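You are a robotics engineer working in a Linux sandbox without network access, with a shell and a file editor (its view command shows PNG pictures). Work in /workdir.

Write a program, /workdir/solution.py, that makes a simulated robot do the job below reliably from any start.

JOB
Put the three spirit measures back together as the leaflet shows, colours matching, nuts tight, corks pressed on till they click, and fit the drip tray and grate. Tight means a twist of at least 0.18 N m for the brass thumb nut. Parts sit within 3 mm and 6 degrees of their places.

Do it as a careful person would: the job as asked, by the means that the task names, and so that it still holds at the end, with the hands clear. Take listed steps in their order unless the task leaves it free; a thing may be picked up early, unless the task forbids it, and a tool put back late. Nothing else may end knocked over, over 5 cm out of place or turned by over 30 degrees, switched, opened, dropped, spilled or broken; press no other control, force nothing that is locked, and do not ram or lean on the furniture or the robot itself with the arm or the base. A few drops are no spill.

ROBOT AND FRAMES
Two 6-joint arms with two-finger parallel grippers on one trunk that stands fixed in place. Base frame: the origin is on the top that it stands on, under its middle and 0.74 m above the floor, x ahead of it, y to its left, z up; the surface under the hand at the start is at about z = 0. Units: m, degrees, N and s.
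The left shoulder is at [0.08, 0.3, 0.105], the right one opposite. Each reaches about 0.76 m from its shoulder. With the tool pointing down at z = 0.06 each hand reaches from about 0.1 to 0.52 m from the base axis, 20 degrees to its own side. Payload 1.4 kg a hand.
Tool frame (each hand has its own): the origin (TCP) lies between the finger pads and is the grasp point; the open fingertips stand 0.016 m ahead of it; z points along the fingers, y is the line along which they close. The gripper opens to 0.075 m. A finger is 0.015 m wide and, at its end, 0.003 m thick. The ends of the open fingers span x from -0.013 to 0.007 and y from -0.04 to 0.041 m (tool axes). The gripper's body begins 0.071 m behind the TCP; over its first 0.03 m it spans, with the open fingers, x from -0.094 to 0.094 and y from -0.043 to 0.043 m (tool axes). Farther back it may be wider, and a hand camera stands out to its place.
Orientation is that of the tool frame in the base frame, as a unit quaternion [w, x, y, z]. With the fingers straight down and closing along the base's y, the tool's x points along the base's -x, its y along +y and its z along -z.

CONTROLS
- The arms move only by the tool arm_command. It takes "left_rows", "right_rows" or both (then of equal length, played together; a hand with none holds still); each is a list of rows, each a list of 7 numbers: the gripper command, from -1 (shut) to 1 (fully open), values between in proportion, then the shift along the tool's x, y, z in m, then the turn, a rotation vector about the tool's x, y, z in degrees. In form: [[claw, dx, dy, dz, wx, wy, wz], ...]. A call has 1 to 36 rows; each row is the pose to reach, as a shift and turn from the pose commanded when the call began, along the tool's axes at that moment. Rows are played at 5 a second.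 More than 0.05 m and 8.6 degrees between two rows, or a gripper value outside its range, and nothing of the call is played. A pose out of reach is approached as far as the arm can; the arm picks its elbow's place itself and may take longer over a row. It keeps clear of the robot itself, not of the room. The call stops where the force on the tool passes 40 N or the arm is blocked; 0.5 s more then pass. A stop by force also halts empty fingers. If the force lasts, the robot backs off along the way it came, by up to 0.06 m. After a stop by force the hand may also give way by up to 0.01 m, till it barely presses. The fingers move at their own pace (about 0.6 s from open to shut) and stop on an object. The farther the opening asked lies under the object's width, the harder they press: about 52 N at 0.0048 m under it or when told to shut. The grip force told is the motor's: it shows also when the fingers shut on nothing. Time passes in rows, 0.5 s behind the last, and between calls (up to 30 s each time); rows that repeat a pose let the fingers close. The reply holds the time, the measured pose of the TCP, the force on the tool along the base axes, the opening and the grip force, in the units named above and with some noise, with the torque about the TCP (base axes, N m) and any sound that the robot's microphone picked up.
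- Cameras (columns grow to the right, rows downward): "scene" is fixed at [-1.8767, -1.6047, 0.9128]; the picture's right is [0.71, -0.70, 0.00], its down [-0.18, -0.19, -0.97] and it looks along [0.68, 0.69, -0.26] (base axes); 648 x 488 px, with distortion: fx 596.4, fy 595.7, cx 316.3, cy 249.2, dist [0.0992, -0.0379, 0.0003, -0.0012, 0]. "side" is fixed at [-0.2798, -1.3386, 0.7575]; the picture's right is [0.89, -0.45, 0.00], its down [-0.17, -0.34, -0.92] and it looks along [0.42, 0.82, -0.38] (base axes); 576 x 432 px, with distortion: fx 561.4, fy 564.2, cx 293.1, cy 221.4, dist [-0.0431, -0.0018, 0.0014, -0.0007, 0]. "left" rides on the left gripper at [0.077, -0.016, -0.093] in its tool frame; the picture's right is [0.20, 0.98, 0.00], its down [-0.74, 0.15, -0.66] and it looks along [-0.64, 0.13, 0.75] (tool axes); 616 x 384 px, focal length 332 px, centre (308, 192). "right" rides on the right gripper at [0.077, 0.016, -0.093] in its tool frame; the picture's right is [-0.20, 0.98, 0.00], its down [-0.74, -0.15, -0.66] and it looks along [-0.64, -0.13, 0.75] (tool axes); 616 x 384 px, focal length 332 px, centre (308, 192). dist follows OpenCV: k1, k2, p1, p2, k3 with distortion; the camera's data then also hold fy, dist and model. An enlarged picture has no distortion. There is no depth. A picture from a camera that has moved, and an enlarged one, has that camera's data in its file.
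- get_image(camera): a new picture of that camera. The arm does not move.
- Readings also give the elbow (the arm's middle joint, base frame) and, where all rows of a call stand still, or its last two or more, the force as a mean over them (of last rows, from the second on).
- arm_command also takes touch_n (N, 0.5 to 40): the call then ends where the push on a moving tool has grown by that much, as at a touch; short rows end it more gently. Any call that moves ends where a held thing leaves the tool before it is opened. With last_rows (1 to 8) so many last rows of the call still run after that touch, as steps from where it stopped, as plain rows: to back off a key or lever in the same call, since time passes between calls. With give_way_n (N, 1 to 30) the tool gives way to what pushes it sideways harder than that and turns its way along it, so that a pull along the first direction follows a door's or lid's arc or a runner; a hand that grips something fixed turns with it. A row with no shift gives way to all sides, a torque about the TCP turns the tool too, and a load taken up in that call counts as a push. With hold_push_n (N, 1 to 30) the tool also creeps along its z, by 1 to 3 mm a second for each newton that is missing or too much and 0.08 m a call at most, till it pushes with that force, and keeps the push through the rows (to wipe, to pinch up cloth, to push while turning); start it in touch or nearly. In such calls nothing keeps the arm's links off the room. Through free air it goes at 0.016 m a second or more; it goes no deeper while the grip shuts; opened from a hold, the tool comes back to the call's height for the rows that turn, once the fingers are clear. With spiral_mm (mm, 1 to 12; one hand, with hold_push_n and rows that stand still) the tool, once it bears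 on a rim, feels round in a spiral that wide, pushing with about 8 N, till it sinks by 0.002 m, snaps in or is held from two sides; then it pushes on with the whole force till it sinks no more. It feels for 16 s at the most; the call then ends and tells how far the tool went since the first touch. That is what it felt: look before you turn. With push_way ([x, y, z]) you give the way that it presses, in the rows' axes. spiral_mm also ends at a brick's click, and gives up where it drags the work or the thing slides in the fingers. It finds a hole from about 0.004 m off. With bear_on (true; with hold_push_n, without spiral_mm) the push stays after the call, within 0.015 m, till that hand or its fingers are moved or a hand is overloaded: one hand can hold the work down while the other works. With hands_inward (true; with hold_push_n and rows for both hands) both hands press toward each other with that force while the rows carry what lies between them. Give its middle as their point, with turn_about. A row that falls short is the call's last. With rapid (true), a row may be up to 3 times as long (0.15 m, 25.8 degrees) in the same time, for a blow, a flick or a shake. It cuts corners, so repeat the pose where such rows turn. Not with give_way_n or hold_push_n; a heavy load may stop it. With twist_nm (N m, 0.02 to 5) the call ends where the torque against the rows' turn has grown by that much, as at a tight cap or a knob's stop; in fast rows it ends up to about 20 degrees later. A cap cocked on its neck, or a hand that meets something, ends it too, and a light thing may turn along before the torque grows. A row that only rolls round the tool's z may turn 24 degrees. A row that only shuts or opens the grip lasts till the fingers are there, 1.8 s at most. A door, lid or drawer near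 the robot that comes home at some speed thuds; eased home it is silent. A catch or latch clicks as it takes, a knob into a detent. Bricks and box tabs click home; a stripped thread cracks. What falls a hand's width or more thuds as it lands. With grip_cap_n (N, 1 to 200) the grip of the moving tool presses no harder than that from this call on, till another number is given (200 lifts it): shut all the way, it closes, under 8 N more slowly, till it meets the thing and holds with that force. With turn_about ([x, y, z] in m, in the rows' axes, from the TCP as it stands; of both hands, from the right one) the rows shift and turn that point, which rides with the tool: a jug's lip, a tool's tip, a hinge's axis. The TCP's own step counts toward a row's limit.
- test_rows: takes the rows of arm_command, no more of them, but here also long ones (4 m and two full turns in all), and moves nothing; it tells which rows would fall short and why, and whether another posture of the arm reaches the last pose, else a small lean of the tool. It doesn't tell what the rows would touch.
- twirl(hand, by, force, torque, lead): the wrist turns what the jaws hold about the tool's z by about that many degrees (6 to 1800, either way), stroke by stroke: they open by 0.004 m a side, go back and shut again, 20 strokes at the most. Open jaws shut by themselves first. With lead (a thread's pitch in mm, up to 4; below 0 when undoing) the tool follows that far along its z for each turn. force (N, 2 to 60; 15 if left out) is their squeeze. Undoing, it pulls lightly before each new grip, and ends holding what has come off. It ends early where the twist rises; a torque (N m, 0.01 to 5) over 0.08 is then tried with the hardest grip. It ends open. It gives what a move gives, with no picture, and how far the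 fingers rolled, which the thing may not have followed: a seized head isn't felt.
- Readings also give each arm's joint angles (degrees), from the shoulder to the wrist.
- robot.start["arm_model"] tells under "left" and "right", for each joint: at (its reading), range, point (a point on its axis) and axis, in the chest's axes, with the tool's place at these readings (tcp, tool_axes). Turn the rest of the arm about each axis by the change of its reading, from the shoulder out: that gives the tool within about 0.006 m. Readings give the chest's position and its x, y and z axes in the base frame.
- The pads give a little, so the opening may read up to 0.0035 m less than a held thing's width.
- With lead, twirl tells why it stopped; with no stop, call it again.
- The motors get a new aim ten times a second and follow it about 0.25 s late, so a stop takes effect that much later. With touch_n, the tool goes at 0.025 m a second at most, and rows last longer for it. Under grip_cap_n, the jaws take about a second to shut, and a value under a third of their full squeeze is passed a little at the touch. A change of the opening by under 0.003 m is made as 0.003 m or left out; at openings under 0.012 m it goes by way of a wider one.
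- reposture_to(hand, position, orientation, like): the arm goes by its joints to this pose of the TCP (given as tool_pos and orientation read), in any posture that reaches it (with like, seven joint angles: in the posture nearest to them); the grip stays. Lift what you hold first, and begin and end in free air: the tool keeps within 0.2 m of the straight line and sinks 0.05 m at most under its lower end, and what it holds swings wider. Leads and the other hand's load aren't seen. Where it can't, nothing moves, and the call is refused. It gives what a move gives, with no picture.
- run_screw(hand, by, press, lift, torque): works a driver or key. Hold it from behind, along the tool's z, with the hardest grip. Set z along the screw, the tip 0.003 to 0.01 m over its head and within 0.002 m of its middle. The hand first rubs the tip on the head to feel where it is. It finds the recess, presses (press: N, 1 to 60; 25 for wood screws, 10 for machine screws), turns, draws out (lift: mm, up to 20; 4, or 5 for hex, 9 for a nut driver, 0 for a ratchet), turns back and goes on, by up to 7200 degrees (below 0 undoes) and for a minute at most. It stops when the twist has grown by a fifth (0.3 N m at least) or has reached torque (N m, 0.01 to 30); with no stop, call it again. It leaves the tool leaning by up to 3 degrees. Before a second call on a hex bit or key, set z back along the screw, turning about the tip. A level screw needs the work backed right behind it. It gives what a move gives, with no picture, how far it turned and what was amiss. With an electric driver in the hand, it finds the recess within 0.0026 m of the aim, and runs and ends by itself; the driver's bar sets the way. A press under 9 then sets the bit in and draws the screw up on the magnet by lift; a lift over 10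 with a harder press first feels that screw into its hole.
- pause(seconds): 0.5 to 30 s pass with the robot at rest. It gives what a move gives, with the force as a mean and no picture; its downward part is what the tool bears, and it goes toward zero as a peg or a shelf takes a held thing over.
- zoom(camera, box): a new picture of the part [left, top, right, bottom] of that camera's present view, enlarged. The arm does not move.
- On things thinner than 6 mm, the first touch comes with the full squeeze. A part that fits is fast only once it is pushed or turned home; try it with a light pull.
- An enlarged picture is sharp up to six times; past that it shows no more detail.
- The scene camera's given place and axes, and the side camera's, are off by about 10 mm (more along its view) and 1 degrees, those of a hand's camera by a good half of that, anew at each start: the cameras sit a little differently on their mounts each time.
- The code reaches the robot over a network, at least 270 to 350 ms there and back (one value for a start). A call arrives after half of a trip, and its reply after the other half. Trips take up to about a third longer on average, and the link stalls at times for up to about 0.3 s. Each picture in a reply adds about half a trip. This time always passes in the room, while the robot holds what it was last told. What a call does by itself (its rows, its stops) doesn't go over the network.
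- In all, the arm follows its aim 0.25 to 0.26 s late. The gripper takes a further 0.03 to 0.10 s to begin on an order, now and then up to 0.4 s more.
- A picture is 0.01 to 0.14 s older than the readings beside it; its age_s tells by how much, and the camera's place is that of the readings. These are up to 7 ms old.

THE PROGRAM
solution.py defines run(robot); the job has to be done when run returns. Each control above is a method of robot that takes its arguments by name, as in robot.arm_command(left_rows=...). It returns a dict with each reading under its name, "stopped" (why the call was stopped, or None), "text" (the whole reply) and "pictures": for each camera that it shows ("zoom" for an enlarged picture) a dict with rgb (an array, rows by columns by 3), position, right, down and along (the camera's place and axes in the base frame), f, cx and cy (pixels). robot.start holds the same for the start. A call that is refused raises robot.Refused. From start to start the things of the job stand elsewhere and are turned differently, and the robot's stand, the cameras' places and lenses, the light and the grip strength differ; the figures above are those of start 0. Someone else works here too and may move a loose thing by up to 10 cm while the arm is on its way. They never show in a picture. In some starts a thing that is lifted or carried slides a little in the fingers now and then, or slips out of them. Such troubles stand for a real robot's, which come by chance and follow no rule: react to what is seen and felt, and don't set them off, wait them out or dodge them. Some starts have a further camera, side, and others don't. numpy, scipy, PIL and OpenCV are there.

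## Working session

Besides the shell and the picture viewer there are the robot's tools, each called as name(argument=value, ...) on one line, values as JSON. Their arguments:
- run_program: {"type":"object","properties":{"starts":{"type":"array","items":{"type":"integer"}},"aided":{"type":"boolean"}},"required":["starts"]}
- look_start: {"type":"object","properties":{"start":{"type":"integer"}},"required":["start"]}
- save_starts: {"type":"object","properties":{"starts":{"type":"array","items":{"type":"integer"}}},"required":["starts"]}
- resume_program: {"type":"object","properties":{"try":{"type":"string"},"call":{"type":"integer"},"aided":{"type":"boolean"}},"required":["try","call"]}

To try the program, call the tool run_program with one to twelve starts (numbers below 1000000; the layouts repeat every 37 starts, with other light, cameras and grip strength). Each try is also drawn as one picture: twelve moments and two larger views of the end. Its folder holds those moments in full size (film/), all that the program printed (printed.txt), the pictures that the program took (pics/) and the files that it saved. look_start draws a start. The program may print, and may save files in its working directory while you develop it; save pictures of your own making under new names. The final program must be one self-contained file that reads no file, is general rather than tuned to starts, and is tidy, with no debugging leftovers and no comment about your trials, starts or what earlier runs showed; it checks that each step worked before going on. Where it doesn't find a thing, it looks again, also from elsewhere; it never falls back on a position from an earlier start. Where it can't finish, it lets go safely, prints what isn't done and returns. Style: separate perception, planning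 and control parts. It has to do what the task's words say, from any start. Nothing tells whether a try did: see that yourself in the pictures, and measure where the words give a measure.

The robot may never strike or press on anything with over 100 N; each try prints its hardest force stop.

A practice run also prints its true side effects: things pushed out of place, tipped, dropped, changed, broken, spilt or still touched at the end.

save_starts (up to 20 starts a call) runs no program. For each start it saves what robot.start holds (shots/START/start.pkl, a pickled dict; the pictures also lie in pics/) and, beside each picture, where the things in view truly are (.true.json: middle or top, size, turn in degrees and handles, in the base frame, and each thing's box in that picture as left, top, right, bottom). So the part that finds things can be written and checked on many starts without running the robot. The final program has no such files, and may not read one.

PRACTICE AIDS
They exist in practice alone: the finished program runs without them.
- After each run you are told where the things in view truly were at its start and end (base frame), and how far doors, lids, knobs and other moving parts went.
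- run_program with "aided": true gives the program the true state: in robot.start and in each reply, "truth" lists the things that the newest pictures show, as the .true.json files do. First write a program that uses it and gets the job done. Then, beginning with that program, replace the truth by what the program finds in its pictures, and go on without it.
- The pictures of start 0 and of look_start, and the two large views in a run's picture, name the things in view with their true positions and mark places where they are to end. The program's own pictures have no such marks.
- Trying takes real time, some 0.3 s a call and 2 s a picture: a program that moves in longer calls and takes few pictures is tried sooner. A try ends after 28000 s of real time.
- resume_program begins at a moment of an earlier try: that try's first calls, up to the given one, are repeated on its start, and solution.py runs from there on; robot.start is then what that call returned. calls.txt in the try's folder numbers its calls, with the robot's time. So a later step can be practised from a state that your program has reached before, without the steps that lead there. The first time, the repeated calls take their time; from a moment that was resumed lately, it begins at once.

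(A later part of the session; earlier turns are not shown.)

run_program(starts=[77,61,99,100,103,67,37,38,39,41,42,44])

```text
start 77: the program ran to its end; ended at 2585 s after 1543 calls; force stops 0; side effects: none; picture: runs/039_start77/film.png
truly, at the start (base frame, m): orange seal ring middle [0.196, -0.191, 0.004], turned -75.0 degrees; blue float middle [0.163, -0.089, 0.009], turned 62.0 degrees; red-banded sight tube middle [0.129, 0.013, 0.028], turned 4.0 degrees; red measure head middle [0.404, -0.518, 0.01], turned -123.0 degrees; orange seal ring middle [0.079, -0.046, 0.004], turned -149.0 degrees; green-banded sight tube middle [0.155, 0.098, 0.035], turned 115.0 degrees; orange seal ring middle [0.082, 0.145, 0.004], turned -150.0 degrees; blue float middle [-0.136, -0.032, 0.009], turned 21.0 degrees; yellow-banded sight tube middle [0.408, 0.094, 0.045], turned 84.0 degrees; yellow measure head middle [0.5, -0.468, 0.01], turned 140.0 degrees; black drip tray middle [0.259, 0.239, 0.009], turned -1.0 degrees; steel drip grate middle [0.245, -0.393, 0.013], turned -142.0 degrees; brass thumb nut middle [0.238, -0.28, 0.006], turned 90.0 degrees; bottle cork middle [0.49, -0.152, 0.012], turned -98.0 degrees; brass thumb nut middle [0.57, -0.314, 0.006], turned -118.0 degrees; bottle cork middle [0.563, -0.528, 0.012], turned -99.0 degrees
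truly, at the end (base frame, m): orange seal ring middle [0.351, -0.145, 0.082], turned -80.0 degrees; blue float middle [0.291, -0.085, 0.103], turned -12.0 degrees; red-banded sight tube middle [0.29, -0.085, 0.113], turned -61.0 degrees; red measure head middle [0.291, -0.085, 0.144], turned -49.0 degrees; orange seal ring middle [0.29, -0.085, 0.082], turned 57.0 degrees; blue float middle [0.349, -0.145, 0.103], turned -91.0 degrees; green-banded sight tube middle [0.35, -0.145, 0.12], turned 41.0 degrees; green measure head middle [0.351, -0.145, 0.158], turned 41.0 degrees; orange seal ring middle [0.41, -0.205, 0.082], turned -120.0 degrees; blue float middle [0.41, -0.206, 0.103], turned -73.0 degrees; yellow-banded sight tube middle [0.411, -0.205, 0.13], turned 88.0 degrees; yellow measure head middle [0.411, -0.205, 0.178], turned 173.0 degrees; black drip tray middle [0.299, -0.194, 0.014], turned -45.0 degrees; steel drip grate middle [0.299, -0.193, 0.022], turned -45.0 degrees; brass thumb nut middle [0.29, -0.085, 0.16], turned -21.0 degrees; bottle cork middle [0.29, -0.085, 0.186], turned 177.0 degrees
t=2584 calls=1543 250 the pose is out of reach; 318 the right arm fell short

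start 61: the program ran to its end; ended at 3201 s after 1734 calls; force stops 0; side effects: none; picture: runs/039_start61/film.png
truly, at the start (base frame, m): orange seal ring middle [0.503, -0.237, 0.004], turned -30.0 degrees; blue float middle [0.196, -0.187, 0.009], turned 51.0 degrees; red-banded sight tube middle [0.409, -0.02, 0.028], turned 99.0 degrees; red measure head middle [0.251, -0.502, 0.01], turned 73.0 degrees; blue float middle [0.275, 0.014, 0.009], turned 75.0 degrees; green-banded sight tube middle [0.168, 0.091, 0.035], turned -17.0 degrees; green measure head middle [0.161, -0.252, 0.01], turned -143.0 degrees; orange seal ring middle [0.255, 0.219, 0.004], turned -145.0 degrees; blue float middle [0.413, -0.102, 0.009], turned -100.0 degrees; yellow-banded sight tube middle [0.407, -0.355, 0.045], turned 6.0 degrees; yellow measure head middle [0.122, -0.399, 0.01], turned -54.0 degrees; black drip tray middle [0.547, 0.032, 0.009], turned -84.0 degrees; steel drip grate middle [0.342, -0.733, 0.013], turned -147.0 degrees; brass thumb nut middle [0.418, -0.407, 0.006], turned -91.0 degrees; bottle cork middle [0.464, -0.565, 0.012], turned -31.0 degrees; brass thumb nut middle [0.041, -0.468, 0.006], turned 58.0 degrees
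truly, at the end (base frame, m): orange seal ring middle [0.346, -0.25, 0.082], turned -3.0 degrees; blue float middle [0.345, -0.165, 0.103], turned 97.0 degrees; red-banded sight tube middle [0.346, -0.165, 0.113], turned 116.0 degrees; red measure head middle [0.345, -0.166, 0.144], turned 93.0 degrees; orange seal ring middle [0.346, -0.165, 0.082], turned 126.0 degrees; blue float middle [0.345, -0.335, 0.103], turned 55.0 degrees; green-banded sight tube middle [0.345, -0.25, 0.12], turned -119.0 degrees; green measure head middle [0.344, -0.25, 0.158], turned -64.0 degrees; orange seal ring middle [0.345, -0.335, 0.082], turned 133.0 degrees; blue float middle [0.346, -0.25, 0.103], turned -102.0 degrees; yellow-banded sight tube middle [0.345, -0.335, 0.13], turned -63.0 degrees; yellow measure head middle [0.346, -0.335, 0.178], turned 141.0 degrees; black drip tray middle [0.275, -0.251, 0.014], turned -90.0 degrees; steel drip grate middle [0.268, -0.208, 0.03], turned -85.0 degrees; brass thumb nut middle [0.345, -0.335, 0.194], turned -178.0 degrees; bottle cork middle [0.345, -0.335, 0.22], turned 178.0 degrees
t=3201 calls=1734 644 the right arm fell short; 1575 the fingers did not close on the grate; 1617 the fingers did not close on the grate; 1707 no grate is to be found

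start 99: the program ran to its end; ended at 756 s after 423 calls; force stops 0; side effects: none; picture: runs/039_start99/film.png
truly, at the start (base frame, m): orange seal ring middle [0.255, -0.248, 0.004], turned -53.0 degrees; red measure head middle [0.651, -0.398, 0.01], turned 93.0 degrees; orange seal ring middle [0.15, 0.225, 0.004], turned -14.0 degrees; yellow-banded sight tube middle [0.144, 0.039, 0.045], turned -40.0 degrees; yellow measure head middle [0.603, -0.469, 0.01], turned -86.0 degrees; black drip tray middle [0.299, 0.296, 0.009], turned -69.0 degrees; steel drip grate middle [0.586, -0.201, 0.013], turned -50.0 degrees; brass thumb nut middle [0.501, -0.352, 0.006], turned -57.0 degrees; bottle cork middle [0.242, -0.176, 0.012], turned -54.0 degrees; brass thumb nut middle [0.587, -0.096, 0.006], turned 78.0 degrees; brass thumb nut middle [0.439, -0.254, 0.006], turned -60.0 degrees; bottle cork middle [0.421, -0.502, 0.012], turned -61.0 degrees; leaflet middle [0.791, -0.096, 0.133], turned -47.0 degrees
truly, at the end (base frame, m): orange seal ring middle [0.41, -0.135, 0.082], turned -50.0 degrees; blue float middle [0.026, 0.181, 0.009], turned -7.0 degrees; red-banded sight tube middle [0.022, 0.105, 0.028], turned 17.0 degrees; red measure head middle [0.651, -0.398, 0.01], turned 93.0 degrees; blue float middle [0.35, -0.074, 0.103], turned 25.0 degrees; yellow-banded sight tube middle [0.144, 0.039, 0.045], turned -40.0 degrees; yellow measure head middle [0.603, -0.469, 0.01], turned -86.0 degrees; black drip tray middle [0.299, 0.296, 0.009], turned -69.0 degrees; steel drip grate middle [0.586, -0.201, 0.013], turned -50.0 degrees; brass thumb nut middle [0.501, -0.352, 0.006], turned -57.0 degrees; bottle cork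 middle [0.242, -0.176, 0.012], turned -54.0 degrees; brass thumb nut middle [0.587, -0.096, 0.006], turned 78.0 degrees; brass thumb nut middle [0.439, -0.254, 0.006], turned -60.0 degrees; bottle cork middle [0.421, -0.502, 0.012], turned -61.0 degrees
Stopped, because neither hand can get a useful grip on the float. Not done: float (yellow), red tube (red), green tube (green), yellow tube (yellow), red head (red), green head (green), yellow head (yellow), nut (red), nut (green), nut (yellow), cork (red), cork (green), cork (yellow), tray (front), grate (front).
t=755 calls=423 grip on the float; 359 neither hand can get a useful grip on the float; 365 neither hand can get a useful grip on the float; 371 neither hand can get a useful grip on the float; 377 neither hand can get a useful grip on the float; 383 neither hand can get a useful grip on the float; 389 neither hand can get a useful grip on the float; 395 neither hand can get a useful grip on the float; 401 neither hand can get a useful grip on the float; 407 neither hand can get a useful grip on the float; 413 neither hand can get a useful grip on the float; 419 neither hand can get a useful grip on the float

start 100: the program ran to its end; ended at 3110 s after 1835 calls; force stops 1, the hardest at 40 N; side effects: none; picture: runs/039_start100/film.png
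truly, at the start (base frame, m): orange seal ring middle [0.499, 0.203, 0.004], turned 91.0 degrees; red-banded sight tube middle [0.218, 0.193, 0.028], turned 0.0 degrees; red measure head middle [0.267, -0.145, 0.01], turned -48.0 degrees; orange seal ring middle [0.341, 0.271, 0.004], turned 142.0 degrees; blue float middle [0.481, 0.0, 0.009], turned 67.0 degrees; green-banded sight tube middle [0.438, 0.286, 0.035], turned 143.0 degrees; green measure head middle [0.339, -0.138, 0.01], turned 104.0 degrees; orange seal ring middle [0.43, 0.431, 0.004], turned 54.0 degrees; blue float middle [0.129, 0.288, 0.009], turned 4.0 degrees; yellow measure head middle [0.199, -0.03, 0.01], turned 103.0 degrees; black drip tray middle [0.521, 0.398, 0.009], turned -88.0 degrees; steel drip grate middle [0.424, -0.243, 0.013], turned -85.0 degrees; brass thumb nut middle [0.119, -0.134, 0.006], turned -103.0 degrees; bottle cork middle [0.574, 0.007, 0.012], turned 44.0 degrees; brass thumb nut middle [0.23, -0.352, 0.006], turned 103.0 degrees; bottle cork middle [0.443, -0.059, 0.012], turned -15.0 degrees
truly, at the end (base frame, m): orange seal ring middle [0.345, -0.035, 0.082], turned 29.0 degrees; red-banded sight tube middle [0.346, 0.135, 0.113], turned -70.0 degrees; red measure head middle [0.346, 0.135, 0.144], turned -41.0 degrees; orange seal ring middle [0.346, 0.135, 0.082], turned 152.0 degrees; blue float middle [0.345, 0.136, 0.103], turned 109.0 degrees; green-banded sight tube middle [0.346, 0.05, 0.12], turned 103.0 degrees; green measure head middle [0.345, 0.051, 0.158], turned 75.0 degrees; orange seal ring middle [0.346, 0.05, 0.082], turned 125.0 degrees; blue float middle [0.345, 0.05, 0.103], turned -127.0 degrees; yellow-banded sight tube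 middle [0.344, -0.035, 0.13], turned -78.0 degrees; yellow measure head middle [0.344, -0.035, 0.178], turned 111.0 degrees; black drip tray middle [0.274, 0.051, 0.014], turned -90.0 degrees; steel drip grate middle [0.273, 0.052, 0.022], turned -90.0 degrees; bottle cork middle [0.345, -0.035, 0.22], turned -85.0 degrees; brass thumb nut middle [0.345, -0.035, 0.194], turned -151.0 degrees; bottle cork middle [0.345, 0.135, 0.186], turned -117.0 degrees
t=3110 calls=1835 260 the float is no longer there; 1556 the fingers did not close on the tray; 1559 the right arm touched something; 1651 the right arm was held up: stopped in row 1 (right hand): the force on

start 103: the program ran to its end; ended at 11775 s after 4847 calls; force stops 0; side effects: none; picture: runs/039_start103/film.png
truly, at the start (base frame, m): orange seal ring middle [0.204, 0.412, 0.004], turned 53.0 degrees; blue float middle [0.154, 0.327, 0.009], turned -82.0 degrees; red-banded sight tube middle [0.519, 0.418, 0.028], turned -173.0 degrees; red measure head middle [0.08, -0.129, 0.01], turned 30.0 degrees; orange seal ring middle [0.329, 0.444, 0.004], turned 163.0 degrees; blue float middle [0.227, 0.568, 0.009], turned -26.0 degrees; green-banded sight tube middle [0.486, 0.208, 0.035], turned -57.0 degrees; green measure head middle [0.17, -0.098, 0.01], turned 84.0 degrees; orange seal ring middle [0.319, 0.571, 0.004], turned -152.0 degrees; blue float middle [0.336, 0.322, 0.009], turned -51.0 degrees; yellow-banded sight tube middle [0.128, 0.448, 0.045], turned 15.0 degrees; yellow measure head middle [0.535, 0.122, 0.01], turned 173.0 degrees; black drip tray middle [0.487, 0.509, 0.009], turned 7.0 degrees; steel drip grate middle [0.456, -0.163, 0.013], turned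 87.0 degrees; brass thumb nut middle [0.384, -0.224, 0.006], turned 27.0 degrees; bottle cork middle [0.467, 0.068, 0.012], turned 40.0 degrees
truly, at the end (base frame, m): orange seal ring middle [0.345, 0.235, 0.082], turned 8.0 degrees; blue float middle [0.345, 0.15, 0.103], turned 77.0 degrees; red-banded sight tube middle [0.345, 0.235, 0.113], turned -52.0 degrees; red measure head middle [0.346, 0.235, 0.144], turned 144.0 degrees; orange seal ring middle [0.346, 0.15, 0.082], turned -135.0 degrees; blue float middle [0.345, 0.065, 0.103], turned -178.0 degrees; green-banded sight tube middle [0.345, 0.15, 0.12], turned -124.0 degrees; green measure head middle [0.345, 0.15, 0.158], turned 133.0 degrees; orange seal ring middle [0.345, 0.065, 0.082], turned 95.0 degrees; blue float middle [0.346, 0.235, 0.103], turned 8.0 degrees; yellow-banded sight tube middle [0.345, 0.065, 0.13], turned -115.0 degrees; yellow measure head middle [0.345, 0.064, 0.178], turned -170.0 degrees; black drip tray middle [0.487, 0.509, 0.009], turned 7.0 degrees; steel drip grate middle [0.456, -0.163, 0.013], turned 87.0 degrees; brass thumb nut middle [0.384, -0.224, 0.006], turned 27.0 degrees; bottle cork middle [0.467, 0.068, 0.012], turned 40.0 degrees
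Stopped, because the nut on the red rod does not come tight. Not done: nut (red), nut (green), nut (yellow), cork (red), cork (green), cork (yellow), tray (front), grate (front).
t=11774 calls=4847 t come tight; 1310 the nut on the red rod does not come tight; 1606 the nut on the red rod does not come tight; 1908 the nut on the red rod does not come tight; 2203 the nut on the red rod does not come tight; 2512 the nut on the red rod does not come tight; 2831 the nut on the red rod does not come tight; 3141 the nut on the red rod does not come tight; 3464 the nut on the red rod does not come tight; 3793 the nut on the red rod does not come tight; 4140 the nut on the red rod does not come tight; 4493 the nut on the red rod does not come tight; 4843 the nut on the red rod does not come tight

start 67: the program ran to its end; ended at 2919 s after 1500 calls; force stops 0; side effects: none; picture: runs/039_start67/film.png
truly, at the start (base frame, m): orange seal ring middle [0.379, 0.083, 0.004], turned 31.0 degrees; red-banded sight tube middle [0.485, 0.151, 0.028], turned -140.0 degrees; red measure head middle [0.274, -0.264, 0.01], turned -110.0 degrees; orange seal ring middle [0.03, 0.16, 0.004], turned -18.0 degrees; blue float middle [0.164, 0.183, 0.009], turned -55.0 degrees; green-banded sight tube middle [0.1, 0.127, 0.035], turned -33.0 degrees; green measure head middle [0.358, -0.105, 0.01], turned 167.0 degrees; blue float middle [0.262, 0.133, 0.009], turned 126.0 degrees; yellow-banded sight tube middle [0.254, 0.361, 0.045], turned 170.0 degrees; yellow measure head middle [0.1, -0.108, 0.01], turned 16.0 degrees; black drip tray middle [0.384, 0.285, 0.009], turned 92.0 degrees; steel drip grate middle [0.348, -0.349, 0.013], turned -88.0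 degrees; brass thumb nut middle [0.039, -0.431, 0.006], turned 139.0 degrees; bottle cork middle [0.133, -0.257, 0.012], turned -84.0 degrees; brass thumb nut middle [0.083, -0.024, 0.006], turned 43.0 degrees; bottle cork middle [-0.022, -0.158, 0.012], turned -84.0 degrees
truly, at the end (base frame, m): orange seal ring middle [0.245, 0.035, 0.082], turned -90.0 degrees; blue float middle [0.245, -0.136, 0.103], turned 161.0 degrees; red-banded sight tube middle [0.246, 0.035, 0.113], turned -142.0 degrees; red measure head middle [0.245, 0.036, 0.144], turned -22.0 degrees; orange seal ring middle [0.245, -0.05, 0.082], turned -46.0 degrees; blue float middle [0.244, -0.05, 0.103], turned -6.0 degrees; green-banded sight tube middle [0.245, -0.049, 0.12], turned -111.0 degrees; green measure head middle [0.245, -0.05, 0.158], turned -157.0 degrees; orange seal ring middle [0.245, -0.135, 0.082], turned -37.0 degrees; yellow-banded sight tube middle [0.245, -0.136, 0.13], turned 86.0 degrees; yellow measure head middle [0.245, -0.136, 0.178], turned 26.0 degrees; black drip tray middle [0.175, -0.049, 0.014], turned 90.0 degrees; steel drip grate middle [0.176, -0.048, 0.022], turned 90.0 degrees; brass thumb nut middle [0.245, -0.135, 0.194], turned -6.0 degrees; bottle cork middle [0.245, -0.135, 0.22], turned -57.0 degrees; brass thumb nut middle [0.245, 0.035, 0.16], turned 106.0 degrees
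t=2918 calls=1500 187 the left arm has no free way

start 37: the program ran to its end; ended at 2899 s after 1516 calls; force stops 0; side effects: none; picture: runs/039_start37/film.png
truly, at the start (base frame, m): orange seal ring middle [0.464, -0.259, 0.004], turned 13.0 degrees; blue float middle [0.318, 0.267, 0.009], turned 101.0 degrees; red-banded sight tube middle [0.137, -0.072, 0.028], turned 174.0 degrees; red measure head middle [0.365, -0.374, 0.01], turned -139.0 degrees; orange seal ring middle [0.479, -0.179, 0.004], turned 2.0 degrees; blue float middle [0.245, 0.231, 0.009], turned 172.0 degrees; green-banded sight tube middle [0.517, -0.114, 0.035], turned 93.0 degrees; orange seal ring middle [0.247, 0.303, 0.004], turned 6.0 degrees; blue float middle [0.435, 0.158, 0.009], turned 101.0 degrees; yellow-banded sight tube middle [0.312, 0.049, 0.045], turned 178.0 degrees; yellow measure head middle [0.18, -0.139, 0.01], turned -108.0 degrees; black drip tray middle [0.569, 0.113, 0.009], turned 59.0 degrees; steel drip grate middle [0.473, -0.464, 0.013], turned -106.0 degrees; brass thumb nut middle [0.159, -0.384, 0.006], turned -69.0 degrees; bottle cork middle [0.365, 0.036, 0.012], turned 90.0 degrees; brass thumb nut middle [0.101, -0.466, 0.006], turned 6.0 degrees
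truly, at the end (base frame, m): orange seal ring middle [0.345, -0.15, 0.082], turned -101.0 degrees; red-banded sight tube middle [0.345, -0.065, 0.113], turned -130.0 degrees; red measure head middle [0.344, -0.065, 0.144], turned -115.0 degrees; orange seal ring middle [0.345, -0.065, 0.082], turned -98.0 degrees; green-banded sight tube middle [0.345, -0.151, 0.12], turned 57.0 degrees; green measure head middle [0.345, -0.15, 0.158], turned -68.0 degrees; orange seal ring middle [0.346, -0.235, 0.082], turned 61.0 degrees; yellow-banded sight tube middle [0.346, -0.235, 0.13], turned 178.0 degrees; yellow measure head middle [0.346, -0.235, 0.178], turned -98.0 degrees; black drip tray middle [0.274, -0.149, 0.014], turned 90.0 degrees; steel drip grate middle [0.274, -0.149, 0.022], turned 91.0 degrees; brass thumb nut middle [0.345, -0.15, 0.174], turned 68.0 degrees; bottle cork middle [0.345, -0.235, 0.22], turned 82.0 degrees; brass thumb nut middle [0.345, -0.235, 0.194], turned 7.0 degrees; bottle cork middle [0.345, -0.15, 0.2], turned -176.0 degrees; brass thumb nut middle [0.345, -0.065, 0.16], turned 145.0 degrees
t=2898 calls=1516

start 38: the program did not end by itself; ended at 80 s after 56 calls; force stops 0; side effects: none; picture: runs/039_start38/film.png
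truly, at the start (base frame, m): orange seal ring middle [0.09, -0.104, 0.004], turned 135.0 degrees; red-banded sight tube middle [0.368, 0.04, 0.028], turned 126.0 degrees; red measure head middle [0.206, -0.44, 0.01], turned -129.0 degrees; orange seal ring middle [0.165, -0.161, 0.004], turned 163.0 degrees; blue float middle [0.367, 0.13, 0.009], turned 170.0 degrees; green-banded sight tube middle [0.266, 0.126, 0.035], turned 3.0 degrees; green measure head middle [0.29, -0.364, 0.01], turned 40.0 degrees; orange seal ring middle [0.172, 0.069, 0.004], turned -62.0 degrees; blue float middle [0.622, 0.109, 0.009], turned 157.0 degrees; yellow-banded sight tube middle [0.441, -0.251, 0.045], turned -22.0 degrees; yellow measure head middle [0.345, -0.618, 0.01], turned 171.0 degrees; black drip tray middle [0.559, -0.008, 0.009], turned 35.0 degrees; steel drip grate middle [0.445, -0.425, 0.013], turned -90.0 degrees; brass thumb nut middle [0.109, -0.451, 0.006], turned 103.0 degrees; bottle cork middle [0.116, -0.545, 0.012], turned -166.0 degrees; brass thumb nut middle [0.383, -0.376, 0.006], turned -116.0 degrees
truly, at the end (base frame, m): orange seal ring middle [0.09, -0.104, 0.004], turned 135.0 degrees; red-banded sight tube middle [0.368, 0.04, 0.028], turned 126.0 degrees; red measure head middle [0.206, -0.44, 0.01], turned -129.0 degrees; orange seal ring middle [0.165, -0.161, 0.004], turned 163.0 degrees; blue float middle [0.367, 0.13, 0.009], turned 170.0 degrees; green-banded sight tube middle [0.266, 0.126, 0.035], turned 3.0 degrees; green measure head middle [0.29, -0.364, 0.01], turned 40.0 degrees; orange seal ring middle [0.172, 0.069, 0.004], turned -62.0 degrees; yellow-banded sight tube middle [0.441, -0.251, 0.045], turned -22.0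 degrees; yellow measure head middle [0.345, -0.618, 0.01], turned 171.0 degrees; black drip tray middle [0.559, -0.008, 0.009], turned 35.0 degrees; steel drip grate middle [0.445, -0.425, 0.013], turned -90.0 degrees; brass thumb nut middle [0.109, -0.451, 0.006], turned 103.0 degrees; bottle cork middle [0.116, -0.545, 0.012], turned -166.0 degrees; brass thumb nut middle [0.383, -0.376, 0.006], turned -116.0 degrees; bottle cork middle [0.335, -0.46, 0.012], turned -55.0 degrees

start 39: the program ran to its end; ended at 2552 s after 1554 calls; force stops 0; side effects: none; picture: runs/039_start39/film.png
truly, at the start (base frame, m): orange seal ring middle [0.439, 0.233, 0.004], turned -136.0 degrees; blue float middle [0.512, 0.235, 0.009], turned -105.0 degrees; red-banded sight tube middle [0.176, -0.138, 0.028], turned 19.0 degrees; red measure head middle [0.255, -0.342, 0.01], turned 57.0 degrees; orange seal ring middle [0.154, 0.044, 0.004], turned 83.0 degrees; green-banded sight tube middle [0.341, 0.092, 0.035], turned 78.0 degrees; green measure head middle [0.5, -0.15, 0.01], turned -63.0 degrees; orange seal ring middle [0.264, 0.055, 0.004], turned -108.0 degrees; blue float middle [0.137, 0.107, 0.009], turned -65.0 degrees; yellow-banded sight tube middle [0.351, 0.158, 0.045], turned -139.0 degrees; yellow measure head middle [0.117, -0.49, 0.01], turned -99.0 degrees; black drip tray middle [0.611, 0.056, 0.009], turned 179.0 degrees; steel drip grate middle [0.435, -0.478, 0.013], turned -99.0 degrees; brass thumb nut middle [0.282, -0.417, 0.006], turned -52.0 degrees; bottle cork middle [0.153, -0.197, 0.012], turned 137.0 degrees; brass thumb nut middle [0.426, -0.169, 0.006], turned 76.0 degrees
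truly, at the end (base frame, m): orange seal ring middle [0.346, -0.235, 0.082], turned 87.0 degrees; blue float middle [0.345, -0.235, 0.103], turned 84.0 degrees; red-banded sight tube middle [0.345, -0.065, 0.113], turned 78.0 degrees; red measure head middle [0.345, -0.065, 0.144], turned 28.0 degrees; orange seal ring middle [0.346, -0.15, 0.082], turned -86.0 degrees; blue float middle [0.344, -0.065, 0.103], turned -131.0 degrees; green-banded sight tube middle [0.345, -0.15, 0.12], turned 49.0 degrees; orange seal ring middle [0.345, -0.065, 0.082], turned -119.0 degrees; blue float middle [0.346, -0.15, 0.103], turned -124.0 degrees; yellow-banded sight tube middle [0.346, -0.235, 0.13], turned 177.0 degrees; yellow measure head middle [0.346, -0.235, 0.178], turned 44.0 degrees; black drip tray middle [0.274, -0.149, 0.014], turned 90.0 degrees; steel drip grate middle [0.274, -0.148, 0.022], turned -90.0 degrees; brass thumb nut middle [0.345, -0.15, 0.174], turned -62.0 degrees; bottle cork middle [0.345, -0.235, 0.22], turned 171.0 degrees; brass thumb nut middle [0.345, -0.065, 0.16], turned 111.0 degrees
t=2552 calls=1554

start 41: the program ran to its end; ended at 2791 s after 1492 calls; force stops 0; side effects: none; picture: runs/039_start41/film.png
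truly, at the start (base frame, m): orange seal ring middle [0.413, 0.115, 0.004], turned -104.0 degrees; blue float middle [0.506, 0.09, 0.009], turned 154.0 degrees; red-banded sight tube middle [0.357, 0.349, 0.028], turned 31.0 degrees; red measure head middle [0.299, -0.048, 0.01], turned 96.0 degrees; green-banded sight tube middle [0.43, 0.342, 0.035], turned -59.0 degrees; green measure head middle [0.167, 0.218, 0.01], turned -155.0 degrees; orange seal ring middle [0.114, 0.561, 0.004], turned -72.0 degrees; yellow-banded sight tube middle [0.292, 0.507, 0.045], turned -24.0 degrees; yellow measure head middle [0.124, 0.042, 0.01], turned 67.0 degrees; black drip tray middle [0.591, 0.224, 0.009], turned -95.0 degrees; steel drip grate middle [0.457, -0.086, 0.013], turned -95.0 degrees; brass thumb nut middle [0.48, 0.195, 0.006], turned -102.0 degrees; brass thumb nut middle [0.459, -0.236, 0.006], turned 84.0 degrees; bottle cork middle [0.184, -0.142, 0.012], turned -99.0 degrees; brass thumb nut middle [0.1, -0.148, 0.006], turned -13.0 degrees; bottle cork middle [0.281, -0.139, 0.012], turned 168.0 degrees
truly, at the end (base frame, m): orange seal ring middle [0.345, 0.065, 0.082], turned -76.0 degrees; blue float middle [0.346, 0.15, 0.103], turned -179.0 degrees; red-banded sight tube middle [0.345, 0.235, 0.113], turned 60.0 degrees; red measure head middle [0.345, 0.235, 0.144], turned 94.0 degrees; orange seal ring middle [0.345, 0.235, 0.082], turned -22.0 degrees; green-banded sight tube middle [0.346, 0.15, 0.12], turned -51.0 degrees; green measure head middle [0.345, 0.149, 0.158], turned 134.0 degrees; orange seal ring middle [0.345, 0.15, 0.082], turned -172.0 degrees; blue float middle [0.344, 0.065, 0.103], turned 12.0 degrees; yellow-banded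 sight tube middle [0.345, 0.064, 0.13], turned -37.0 degrees; yellow measure head middle [0.345, 0.065, 0.178], turned 155.0 degrees; black drip tray middle [0.274, 0.15, 0.014], turned -90.0 degrees; steel drip grate middle [0.273, 0.149, 0.022], turned -90.0 degrees; brass thumb nut middle [0.345, 0.235, 0.16], turned -67.0 degrees; bottle cork middle [0.345, 0.065, 0.22], turned -113.0 degrees; brass thumb nut middle [0.345, 0.065, 0.194], turned 57.0 degrees
t=2790 calls=1492 211 the fingers did not close on the ring

start 42: the program ran to its end; ended at 2332 s after 1436 calls; force stops 0; side effects: none; picture: runs/039_start42/film.png
truly, at the start (base frame, m): orange seal ring middle [0.244, 0.586, 0.004], turned 66.0 degrees; blue float middle [0.455, 0.119, 0.009], turned 86.0 degrees; red-banded sight tube middle [0.393, 0.388, 0.028], turned -110.0 degrees; red measure head middle [0.118, -0.067, 0.01], turned -33.0 degrees; orange seal ring middle [0.174, 0.134, 0.004], turned 119.0 degrees; blue float middle [0.221, 0.313, 0.009], turned -92.0 degrees; green-banded sight tube middle [0.618, 0.185, 0.035], turned 14.0 degrees; green measure head middle [0.262, -0.022, 0.01], turned -26.0 degrees; orange seal ring middle [0.21, 0.502, 0.004], turned -144.0 degrees; blue float middle [0.587, 0.284, 0.009], turned -65.0 degrees; yellow-banded sight tube middle [0.334, 0.532, 0.045], turned 2.0 degrees; yellow measure head middle [0.226, -0.096, 0.01], turned 135.0 degrees; black drip tray middle [0.619, 0.447, 0.009], turned 138.0 degrees; steel drip grate middle [0.467, -0.213, 0.013], turned -85.0 degrees; brass thumb nut middle [0.397, 0.017, 0.006], turned 147.0 degrees; bottle cork middle [0.077, 0.092, 0.012], turned -122.0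 degrees
truly, at the end (base frame, m): orange seal ring middle [0.345, 0.15, 0.082], turned 105.0 degrees; red-banded sight tube middle [0.345, 0.235, 0.113], turned -91.0 degrees; red measure head middle [0.345, 0.236, 0.144], turned 73.0 degrees; orange seal ring middle [0.345, 0.235, 0.082], turned 158.0 degrees; green-banded sight tube middle [0.346, 0.15, 0.12], turned -6.0 degrees; green measure head middle [0.346, 0.15, 0.158], turned 4.0 degrees; orange seal ring middle [0.345, 0.065, 0.082], turned 117.0 degrees; yellow-banded sight tube middle [0.346, 0.065, 0.13], turned -19.0 degrees; yellow measure head middle [0.346, 0.065, 0.178], turned -176.0 degrees; black drip tray middle [0.274, 0.15, 0.014], turned 90.0 degrees; steel drip grate middle [0.275, 0.15, 0.022], turned -90.0 degrees; brass thumb nut middle [0.345, 0.065, 0.194], turned 139.0 degrees; bottle cork middle [0.345, 0.065, 0.22], turned -117.0 degrees; brass thumb nut middle [0.345, 0.15, 0.174], turned 131.0 degrees; bottle cork middle [0.345, 0.235, 0.186], turned -149.0 degrees; brass thumb nut middle [0.345, 0.235, 0.16], turned -73.0 degrees
t=2331 calls=1436 1211 the left arm fell short

start 44: the program ran to its end; ended at 2646 s after 1580 calls; force stops 0; side effects: none; picture: runs/039_start44/film.png
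truly, at the start (base frame, m): orange seal ring middle [0.231, 0.296, 0.004], turned -148.0 degrees; blue float middle [0.186, 0.468, 0.009], turned 76.0 degrees; red-banded sight tube middle [0.448, 0.468, 0.028], turned -79.0 degrees; red measure head middle [0.069, -0.156, 0.01], turned -2.0 degrees; orange seal ring middle [0.07, 0.083, 0.004], turned 86.0 degrees; blue float middle [-0.027, 0.322, 0.009], turned 74.0 degrees; green-banded sight tube middle [0.183, 0.553, 0.035], turned -167.0 degrees; green measure head middle [0.441, 0.056, 0.01], turned -88.0 degrees; orange seal ring middle [0.121, 0.209, 0.004], turned -2.0 degrees; yellow-banded sight tube middle [0.361, 0.406, 0.045], turned 82.0 degrees; yellow measure head middle [0.322, -0.138, 0.01], turned -74.0 degrees; black drip tray middle [0.487, 0.23, 0.009], turned 129.0 degrees; steel drip grate middle [0.398, -0.094, 0.013], turned -95.0 degrees; brass thumb nut middle [0.459, -0.326, 0.006], turned -116.0 degrees; bottle cork middle [0.082, 0.017, 0.012], turned -77.0 degrees; brass thumb nut middle [0.37, -0.34, 0.006], turned -126.0 degrees
truly, at the end (base frame, m): orange seal ring middle [0.295, 0.185, 0.082], turned -155.0 degrees; blue float middle [0.295, 0.1, 0.103], turned -78.0 degrees; red-banded sight tube middle [0.296, 0.185, 0.113], turned -69.0 degrees; red measure head middle [0.296, 0.185, 0.144], turned -132.0 degrees; orange seal ring middle [0.295, 0.1, 0.082], turned -114.0 degrees; blue float middle [0.295, 0.015, 0.103], turned -10.0 degrees; green-banded sight tube middle [0.295, 0.099, 0.12], turned 44.0 degrees; green measure head middle [0.295, 0.099, 0.158], turned -57.0 degrees; orange seal ring middle [0.296, 0.015, 0.082], turned -152.0 degrees; yellow-banded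 sight tube middle [0.295, 0.014, 0.13], turned 83.0 degrees; yellow measure head middle [0.295, 0.015, 0.178], turned -115.0 degrees; black drip tray middle [0.224, 0.1, 0.014], turned 90.0 degrees; steel drip grate middle [0.224, 0.099, 0.022], turned -90.0 degrees; brass thumb nut middle [0.295, 0.1, 0.174], turned -50.0 degrees; bottle cork middle [0.295, 0.1, 0.2], turned -102.0 degrees; brass thumb nut middle [0.295, 0.015, 0.194], turned -23.0 degrees
t=2645 calls=1580 337 the left arm fell short; 538 the left arm fell short
```

```bash
cd /workdir/runs; for d in 039_*; do echo $d $(stat -c '%y' $d/notes.txt | cut -c12-19) first: $(ls -tr --time-style=+%T -l $d/pics | sed -n 2p | awk '{print $6}') last: $(ls -t --time-style=+%T -l $d/pics | sed -n 2p | awk '{print $6}') $(grep "== state" $d/notes.txt | tail -1); done; ls 039_start38; cat 039_start38/printed.txt | tail -20; tail -12 039_start38/notes.txt | cut -c1-200; tail -5 039_start38/calls.txt | cut -c1-200
```

```text
039_start100 00:25:12 first: 00:00:00 last: 00:00:00 1833 == state grate front t=3099 cpu=244
039_start103 06:44:57 first: 00:00:00 last: 00:00:00 654 == state yellow head yellow t=949 cpu=88
039_start37 00:22:27 first: 00:00:00 last: 00:00:00 1514 == state grate front t=2886 cpu=181
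039_start38 23:07:41 first: 00:00:00 last: 00:00:00
039_start39 00:11:08 first: 00:00:00 last: 00:00:00 1552 == state grate front t=2540 cpu=170
039_start41 00:20:25 first: 00:00:00 last: 00:00:00 1490 == state grate front t=2778 cpu=170
039_start42 00:07:38 first: 00:00:00 last: 00:00:00 1434 == state grate front t=2319 cpu=167
039_start44 00:13:07 first: 00:00:00 last: 00:00:00 1578 == state grate front t=2634 cpu=191
039_start61 00:28:27 first: 00:00:00 last: 00:00:00 1732 == state grate front t=3191 cpu=224
039_start67 00:24:55 first: 00:00:00 last: 00:00:00 1498 == state grate front t=2909 cpu=194
039_start77 00:13:42 first: 00:00:00 last: 00:00:00 1541 == state grate front t=2575 cpu=212
039_start99 23:31:44 first: 00:00:00 last: 00:00:00 306 == state float green t=502 cpu=141
calls.txt
film
film.png
notes.txt
pics
printed.txt
solution.py
   8 mount left [1.1 0.4 2.3] [np.float64(0.89)]
  34 mount right [-4.   3.1  1.4] [np.float64(0.87)]
52 76.3 s arm_command
53 76.7 s get_image
54 77.4 s test_rows
55 79.8 s arm_command
56 80.2 s get_image
```

```bash
cd /workdir/runs; echo 103; awk '/== state yellow head/{f=1} f' 039_start103/notes.txt | grep -v "  station" | head -90 | cut -c1-170; echo 99;  awk '/== state float green/{f=1} f' 039_start99/notes.txt | grep -v "  station" | head -30 | cut -c1-200
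```

```text
103
 654 == state yellow head yellow t=949 cpu=88
 660 inspect nut -> nut [ 0.231 -0.118  0.005] [0. 0. 1.] 0.71
 660 move nut left cost 0.53 lean 30.0 None False
 666 take nut left [ 7.7 -4.3  1.2] 0.7
 674 gripped 0.0244 20.5 [-0.9  1.3 -0.5]
 676   held nut [-2.7 -0.1 -2.8] [-0.066  0.868  0.196] 0.09 106 gap 0.0207
 676 TROUBLE the nut does not show in the fingers
 678   # stopped in row 1 (left hand): the held thing left the tool; the commanded pose is now the measured one
 678 TROUBLE the left arm was held up: stopped in row 1 (left hand): the held thing left the tool; the commanded pose is now the measured one
 687 inspect nut -> nut [ 0.17  -0.085  0.006] [0. 0. 1.] 0.73
 687 move nut left cost 0.54 lean 30.0 None False
 693 take nut left [ 8.4 -2.6  0.6] 0.68
 701 gripped 0.0252 21.6 [-0.2  1.3 -1.1]
 703   held nut [ 0.181 -0.125  0.084] [ 0.025 -0.077 -0.042] 0.75 155 gap 0.0252
 703 bring 0.4
 706   held nut [ 0.377 -0.053 -0.567] [ 0.044  0.586 -0.101] 0.63 149 gap 0.0252
 709   held nut [ 0.165 -0.077 -0.25 ] [ 0.105  0.43  -0.248] 0.6 150 gap 0.0252
 716 enter 35.3 [ 0.5 -0.3  1.2] [ 0.019 -0.357 -0.122]
 717   down 24.5 at 20.4 [-2.2  1.4] [ 1.7 -1.1  0.4]
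 718   down 8.0 at 3.8 [-2.5  0.2] [ 2.5 -0.7  2.1]
 723 check nut red [ 0.56  -0.302  0.132] [-0.153  0.547 -0.302] 0.59
 723 strokes left 142.5 35.0 28 28
 726   gap [ 0.352 -0.363] 0.63 0.83
 728   gap [ 0.461 -0.11 ] 0.67 0.87
 731 turned 0 gap 0.6 twist 0.02 0.0241 [-2.2 -1.8  0.6]
 734   gap [ 0.367 -0.066] 0.64 0.85
 737 turned 1 gap 0.4 twist 0.03 0.0241 [-1.8 -1.3  0.1]
 740   gap [0.493 0.01 ] 0.67 0.83
 743 turned 2 gap 0.5 twist 0.08 0.0241 [-3.2 -0.9  0.6]
 746   gap [ 0.421 -0.01 ] 0.65 0.83
 749 turned 3 gap 0.4 twist 0.03 0.0241 [-2.3 -0.6  0.6]
 752   gap [0.549 0.052] 0.65 0.84
 755 turned 4 gap 0.5 twist 0.03 0.0241 [-2.3 -1.8  0.6]
 758   gap [ 0.431 -0.044] 0.66 0.84
 761 turned 5 gap 0.5 twist 0.03 0.0241 [-1.9 -1.6  0.1]
 764   gap [0.474 0.039] 0.66 0.84
 767 turned 6 gap 0.4 twist 0.02 0.0241 [-2.3 -1.  -0.2]
 770   gap [0.608 0.03 ] 0.64 0.84
 773 turned 7 gap 0.6 twist 0.04 0.0241 [-1.1 -0.2  0. ]
 776   gap [ 0.535 -0.019] 0.66 0.85
 779 turned 8 gap 0.6 twist 0.04 0.0241 [-1.9 -0.7  0.8]
 782   gap [ 0.461 -0.008] 0.65 0.84
 785 turned 9 gap 0.5 twist 0.02 0.0241 [-1.8 -1.2  0.2]
 788   gap [0.632 0.073] 0.64 0.85
 791 turned 10 gap 0.6 twist 0.04 0.0241 [-2.2 -1.3 -0.2]
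 794   gap [ 0.467 -0.047] 0.66 0.85
 797 turned 11 gap 0.5 twist 0.03 0.0241 [-2.2 -1.3 -0.8]
 800   gap [0.581 0.064] 0.66 0.84
 803 turned 12 gap 0.5 twist 0.04 0.0241 [-2.7 -1.9  1.1]
 806   gap [ 0.452 -0.089] 0.67 0.83
 809 turned 13 gap 0.5 twist 0.04 0.0241 [-1.8 -1.3  0.6]
 812   gap [ 0.512 -0.005] 0.67 0.83
 815 turned 14 gap 0.5 twist 0.04 0.0241 [-3.  -1.7  0.8]
 818   gap [ 0.394 -0.03 ] 0.66 0.84
 821 turned 15 gap 0.4 twist 0.05 0.0241 [-1.9 -1.5 -0.3]
 824   gap [0.568 0.055] 0.66 0.84
 827 turned 16 gap 0.5 twist 0.02 0.0241 [-2.  -0.3  0.6]
 830   gap [0.515 0.051] 0.65 0.84
 833 turned 17 gap 0.5 twist 0.02 0.0241 [-2.3 -0.4 -0.3]
 836   gap [0.641 0.063] 0.65 0.84
 839 turned 18 gap 0.6 twist 0.06 0.0241 [-2.2 -1.   0.8]
 842   gap [0.436 0.078] 0.67 0.83
 845 turned 19 gap 0.4 twist 0.04 0.0241 [-1.2  0.3  0.9]
 848   gap [ 0.553 -0.006] 0.62 0.83
 851 turned 20 gap 0.6 twist 0.04 0.0241 [-2.7  0.   0.4]
 854   gap [ 0.522 -0.012] 0.65 0.84
 857 turned 21 gap 0.5 twist 0.03 0.0241 [-1.  -1.5  1. ]
 860   gap [ 0.288 -0.077] 0.66 0.84
 863 turned 22 gap 0.4 twist 0.02 0.0241 [-0.9 -0.7  0.1]
 866   gap [ 0.342 -0.026] 0.65 0.85
 870 turned 23 gap 0.4 twist 0.09 0.0241 [-2.7 -1.1  0.4]
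 873   gap [0.535 0.039] 0.63 0.83
 876 turned 24 gap 0.5 twist 0.04 0.0241 [-1.6 -1.3  0.4]
 879   gap [0.438 0.092] 0.66 0.83
 882 turned 25 gap 0.3 twist 0.05 0.0241 [-0.6 -0.7 -0.2]
 885   gap [0.533 0.023] 0.66 0.84
 888 turned 26 gap 0.5 twist -0.01 0.0241 [-2.4 -1.3  0.7]
 891   gap [0.335 0.06 ] 0.64 0.85
 894 turned 27 gap 0.3 twist 0.02 0.0241 [-2.1 -1.4 -0.8]
 897   gap [0.519 0.043] 0.66 0.84
 900 turned 28 gap 0.5 twist 0.03 0.0241 [-1.7 -0.7  0.6]
 903   gap [ 0.488 -0.012] 0.62 0.84
 906 turned 29 gap 0.5 twist 0.04 0.0241 [-0.8 -1.2  0.3]
 909   gap [0.415 0.03 ] 0.63 0.83
 912 turned 30 gap 0.4 twist 0.02 0.0241 [-2.3 -0.6 -0.2]
 915   gap [0.48  0.024] 0.63 0.84
 918 turned 31 gap 0.5 twist 0.04 0.0241 [-1.7 -1.4 -0.1]
 921   gap [0.533 0.022] 0.66 0.83
 924 turned 32 gap 0.5 twist 0.06 0.0241 [-2.6 -0.4  0.1]
 927   gap [ 0.503 -0.008] 0.64 0.86
99
 306 == state float green t=502 cpu=141
 312 inspect float -> float [0.026 0.182 0.011] [0. 0. 1.] 0.82
 312 move float left cost 7.01 lean -15.0 [0.24 0.16 0.  ] False
 315   # left hand would fall short: row 30, 31 (row 30: the arm would meet the robot's body; short by 0.015 m and 0.0 degrees; another posture of the arm reaches the last pose)
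 315 barred left [-128.8  -10.    45.1   67.9    7.7   30.3] [17.7  6.8] 0.046
 315 move float left cost 9.21 lean -35.0 [0.22 0.1  0.  ] False
 316   # left hand would fall short: row 35, 36 (row 35: the arm would meet the robot's body; short by 0.023 m and 0.0 degrees; another posture of the arm reaches the last pose)
 316 barred left [-134.2   12.8   42.1   67.4   14.4   21.6] [ 3.4 -0.6] 0.103
 316 move float left cost 9.72 lean 0.0 [0.24 0.16 0.  ] False
 317   # left hand would fall short: row 32, 33 (row 32: the arm would meet the robot's body; short by 0.02 m and 0.0 degrees; no clear posture reaches the last pose from here; it does with the tool t
 317 barred left [-118.6  -26.2   51.4   64.8   -0.    41.4] [17.3  0.1] 0.046
 317 move float left cost 10.74 lean 0.0 [0.24 0.16 0.  ] 0.28
 318   # left hand would fall short: row 21, 22, 23 (row 21: the arm would meet the robot's body; short by 0.012 m and 0.0 degrees; no clear posture reaches the last pose from here)
 318 barred left [-119.5  -14.9   45.6   67.3   13.9  -30.5] [18.3  4.9] 0.049
 318 move float left cost 13.86 lean 10.0 [0.24 0.16 0.  ] 0.1
 319   # left hand would fall short: row 29, 30, 31 (row 29: the arm would meet the robot's body; short by 0.02 m and 0.0 degrees; no clear posture reaches the last pose from here)
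 319 barred left [-100.9  -29.4   52.1   65.2  -11.5   48.4] [17.4 -3.9] 0.05
 319 move float left cost 13.91 lean 5.0 [0.24 0.16 0.  ] 0.1
 320   # left hand would fall short: row 19, 20, 21 (row 19: the arm would meet the robot's body; short by 0.019 m and 0.0 degrees; no clear posture reaches the last pose from here)
 320 barred left [-109.5  -26.1   50.8   63.9    7.7  -29.1] [17.1 -2.4] 0.048
 320 move float left cost 14.73 lean -30.0 [0.24 0.16 0.  ] 0.1
 321   # left hand would fall short: row 33, 34 (row 33: the arm would meet the robot's body; short by 0.02 m and 0.0 degrees; no clear posture reaches the last pose from here)
 321 barred left [-131.2    8.5   43.4   65.4   14.3   13.7] [ 3.  -2.8] 0.103
 321 move float right cost 15.18 lean 40.0 [0.24 0.16 0.  ] 0.19
 322 move float right cost 16.68 lean 40.0 [0.24 0.16 0.  ] 0.19
 322 move float right cost 18.17 lean 40.0 [0.24 0.16 0.  ] 0.19
 322 move float right cost 19.66 lean 40.0 [0.24 0.16 0.  ] 0.19
 322 move float right cost 21.16 lean 40.0 [0.24 0.16 0.  ] 0.19
 322 move float right cost 22.65 lean 40.0 [0.24 0.16 0.  ] 0.19
 322 move float left cost 23.98 lean -40.0 [0.22 0.1  0.  ] 0.19
```

```bash
cd /workdir/runs; echo 61; awk '/== state tray/{f=1} f' 039_start61/notes.txt | grep -v "  station" | head -110 | cut -c1-190
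```

```text
61
1400 == state tray front t=2591 cpu=170
1407 inspect grate -> grate [ 0.316 -0.744  0.012] [0. 0. 1.] 0.76
1407 move grate right cost 9.2 lean -7.0 [0.24 0.   0.  ] 0.19
1411 take grate right [ 1.3  1.  -0.1] 0.83
1423 gripped 0.0033 59.8 [ 1.7 -0.3  8.9]
1430   # stopped in row 5 (right hand): the force on the tool changed by as much as was asked; the commanded pose now lies on the row's line, as far along as the tool got
1430 laid [-2.4 -2.7 -0.4]
1439 inspect grate -> grate [ 0.239 -0.002  0.012] [0. 0. 1.] 0.8
1439 move grate left cost 2.92 lean 30.0 None False
1445 take grate left [ 0.414  0.461 -1.002] 0.68
1455 gripped 0.0033 60.2 [14.1  6.5 -0.3]
1457   held grate [-1.8  0.5  2. ] [-1.1  0.2 -1.1] 0.7 215 gap 0.0033
1457 bring 3.2
1460   held grate [-1.3  0.6  2.1] [-0.8  1.7 -1.5] 0.63 226 gap 0.0033
1462   held grate [-0.7  0.7  2.3] [-1.  -0.1 -1.6] 0.68 212 gap 0.0033
1466 under [10.7  8.  -6.4]
1468   held grate [-1.8  0.7  2.9] [-1.1  0.4 -1.7] 0.71 213 gap 0.0033
1471   landed 6.9 []
1472   nestled -0.3 []
1474   held grate [-2.2  0.8  2. ] [-1.   0.6 -1.8] 0.78 212 gap 0.0033
1478   landed 2.4 []
1480   nestled -1.5 []
1481   held grate [-2.5  0.9  2.2] [-1.2  0.3 -1.9] 0.72 210 gap 0.0033
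1481   seated [ 2.4  2.9 -0.8] [ 3.9 -0.1  1.1]
1487 view left 0.6 23.5
1493 view left -0.4 7.4
1498 check grate front [3.1 0.8 0.9] [ 2.   2.2 -0.1] 0.75
1500 view right 0.6 1.9
1505 check grate front [ 3.3 -0.5  0.4] [ 2.5  2.1 -0.7] 0.73
1505 move grate left cost 7.34 lean 38.0 None False
1510 retake
1511 take grate left [ 0.8 -1.6 -1.4] 0.8
1522 gripped 0.0033 59.8 [2.6 2.2 0.3]
1524   held grate [-1.6 -0.6 -0.2] [-0.194 -0.209  0.049] 0.71 265 gap 0.0033
1526   held grate [-1.5 -0.5 -0.3] [ 0.079 -0.235  0.01 ] 0.7 267 gap 0.0033
1531   landed -0.7 []
1533   nestled 1.9 []
1534   held grate [-0.3 -0.3 -1.2] [ 0.091  0.592 -0.071] 0.72 274 gap 0.0033
1534   seated [2.6 4.1 1.8] [4.9 3.6 1.3]
1540 view left 0.6 23.6
1546 view left -0.4 7.4
1551 check grate front [6.  4.6 1.5] [2.1 5.9 1.9] 0.75
1553 view right 0.6 1.9
1558 check grate front [6.1 3.3 1.1] [2.4 5.8 1.3] 0.68
1558 move grate left cost 9.36 lean 30.0 None False
1563 retake
1564 take grate left [ 0.1  0.8 -1.3] 0.83
1575 gripped 0.0143 59.5 [ 7.1  4.  -1.9]
1575 TROUBLE the fingers did not close on the grate
1578 view left 0.6 23.5
1584 view left -0.4 7.4
1589 check grate front [5.  6.2 4.3] [-2.1  3.9  3.9] 0.37
1591 view right 0.6 1.9
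1596 check grate front [5.2 9.8 5.7] [ 2.9 -5.2  4.9] 0.42
1596 view right -0.4 5.3
1601 check grate front [5.6 0.  2. ] [ 2.   5.6 -2.6] 0.45
1601 move grate left cost 11.0 lean 30.0 None False
1606 retake
1607 take grate left [-4.4  1.2 -0.6] 0.41
1617 gripped 0.0145 59.6 [10.3 -0.7  2.8]
1617 TROUBLE the fingers did not close on the grate
1707 TROUBLE no grate is to be found
1708 view right 0.6 3.5
1714 view right -0.4 5.3
1719 check grate front [2.5 0.6 1.1] [ 0.2 -2.6 -0.1] 0.47
1721 view left 0.6 24.8
1727 check grate front [3.5 2.5 1.5] [ 1.9 -2.6  1. ] 0.44
1727 view left -0.4 7.4
1732 check grate front [3.6 1.9 2. ] [1.  3.3 1.1] 0.44
1732 == state grate front t=3191 cpu=224
```

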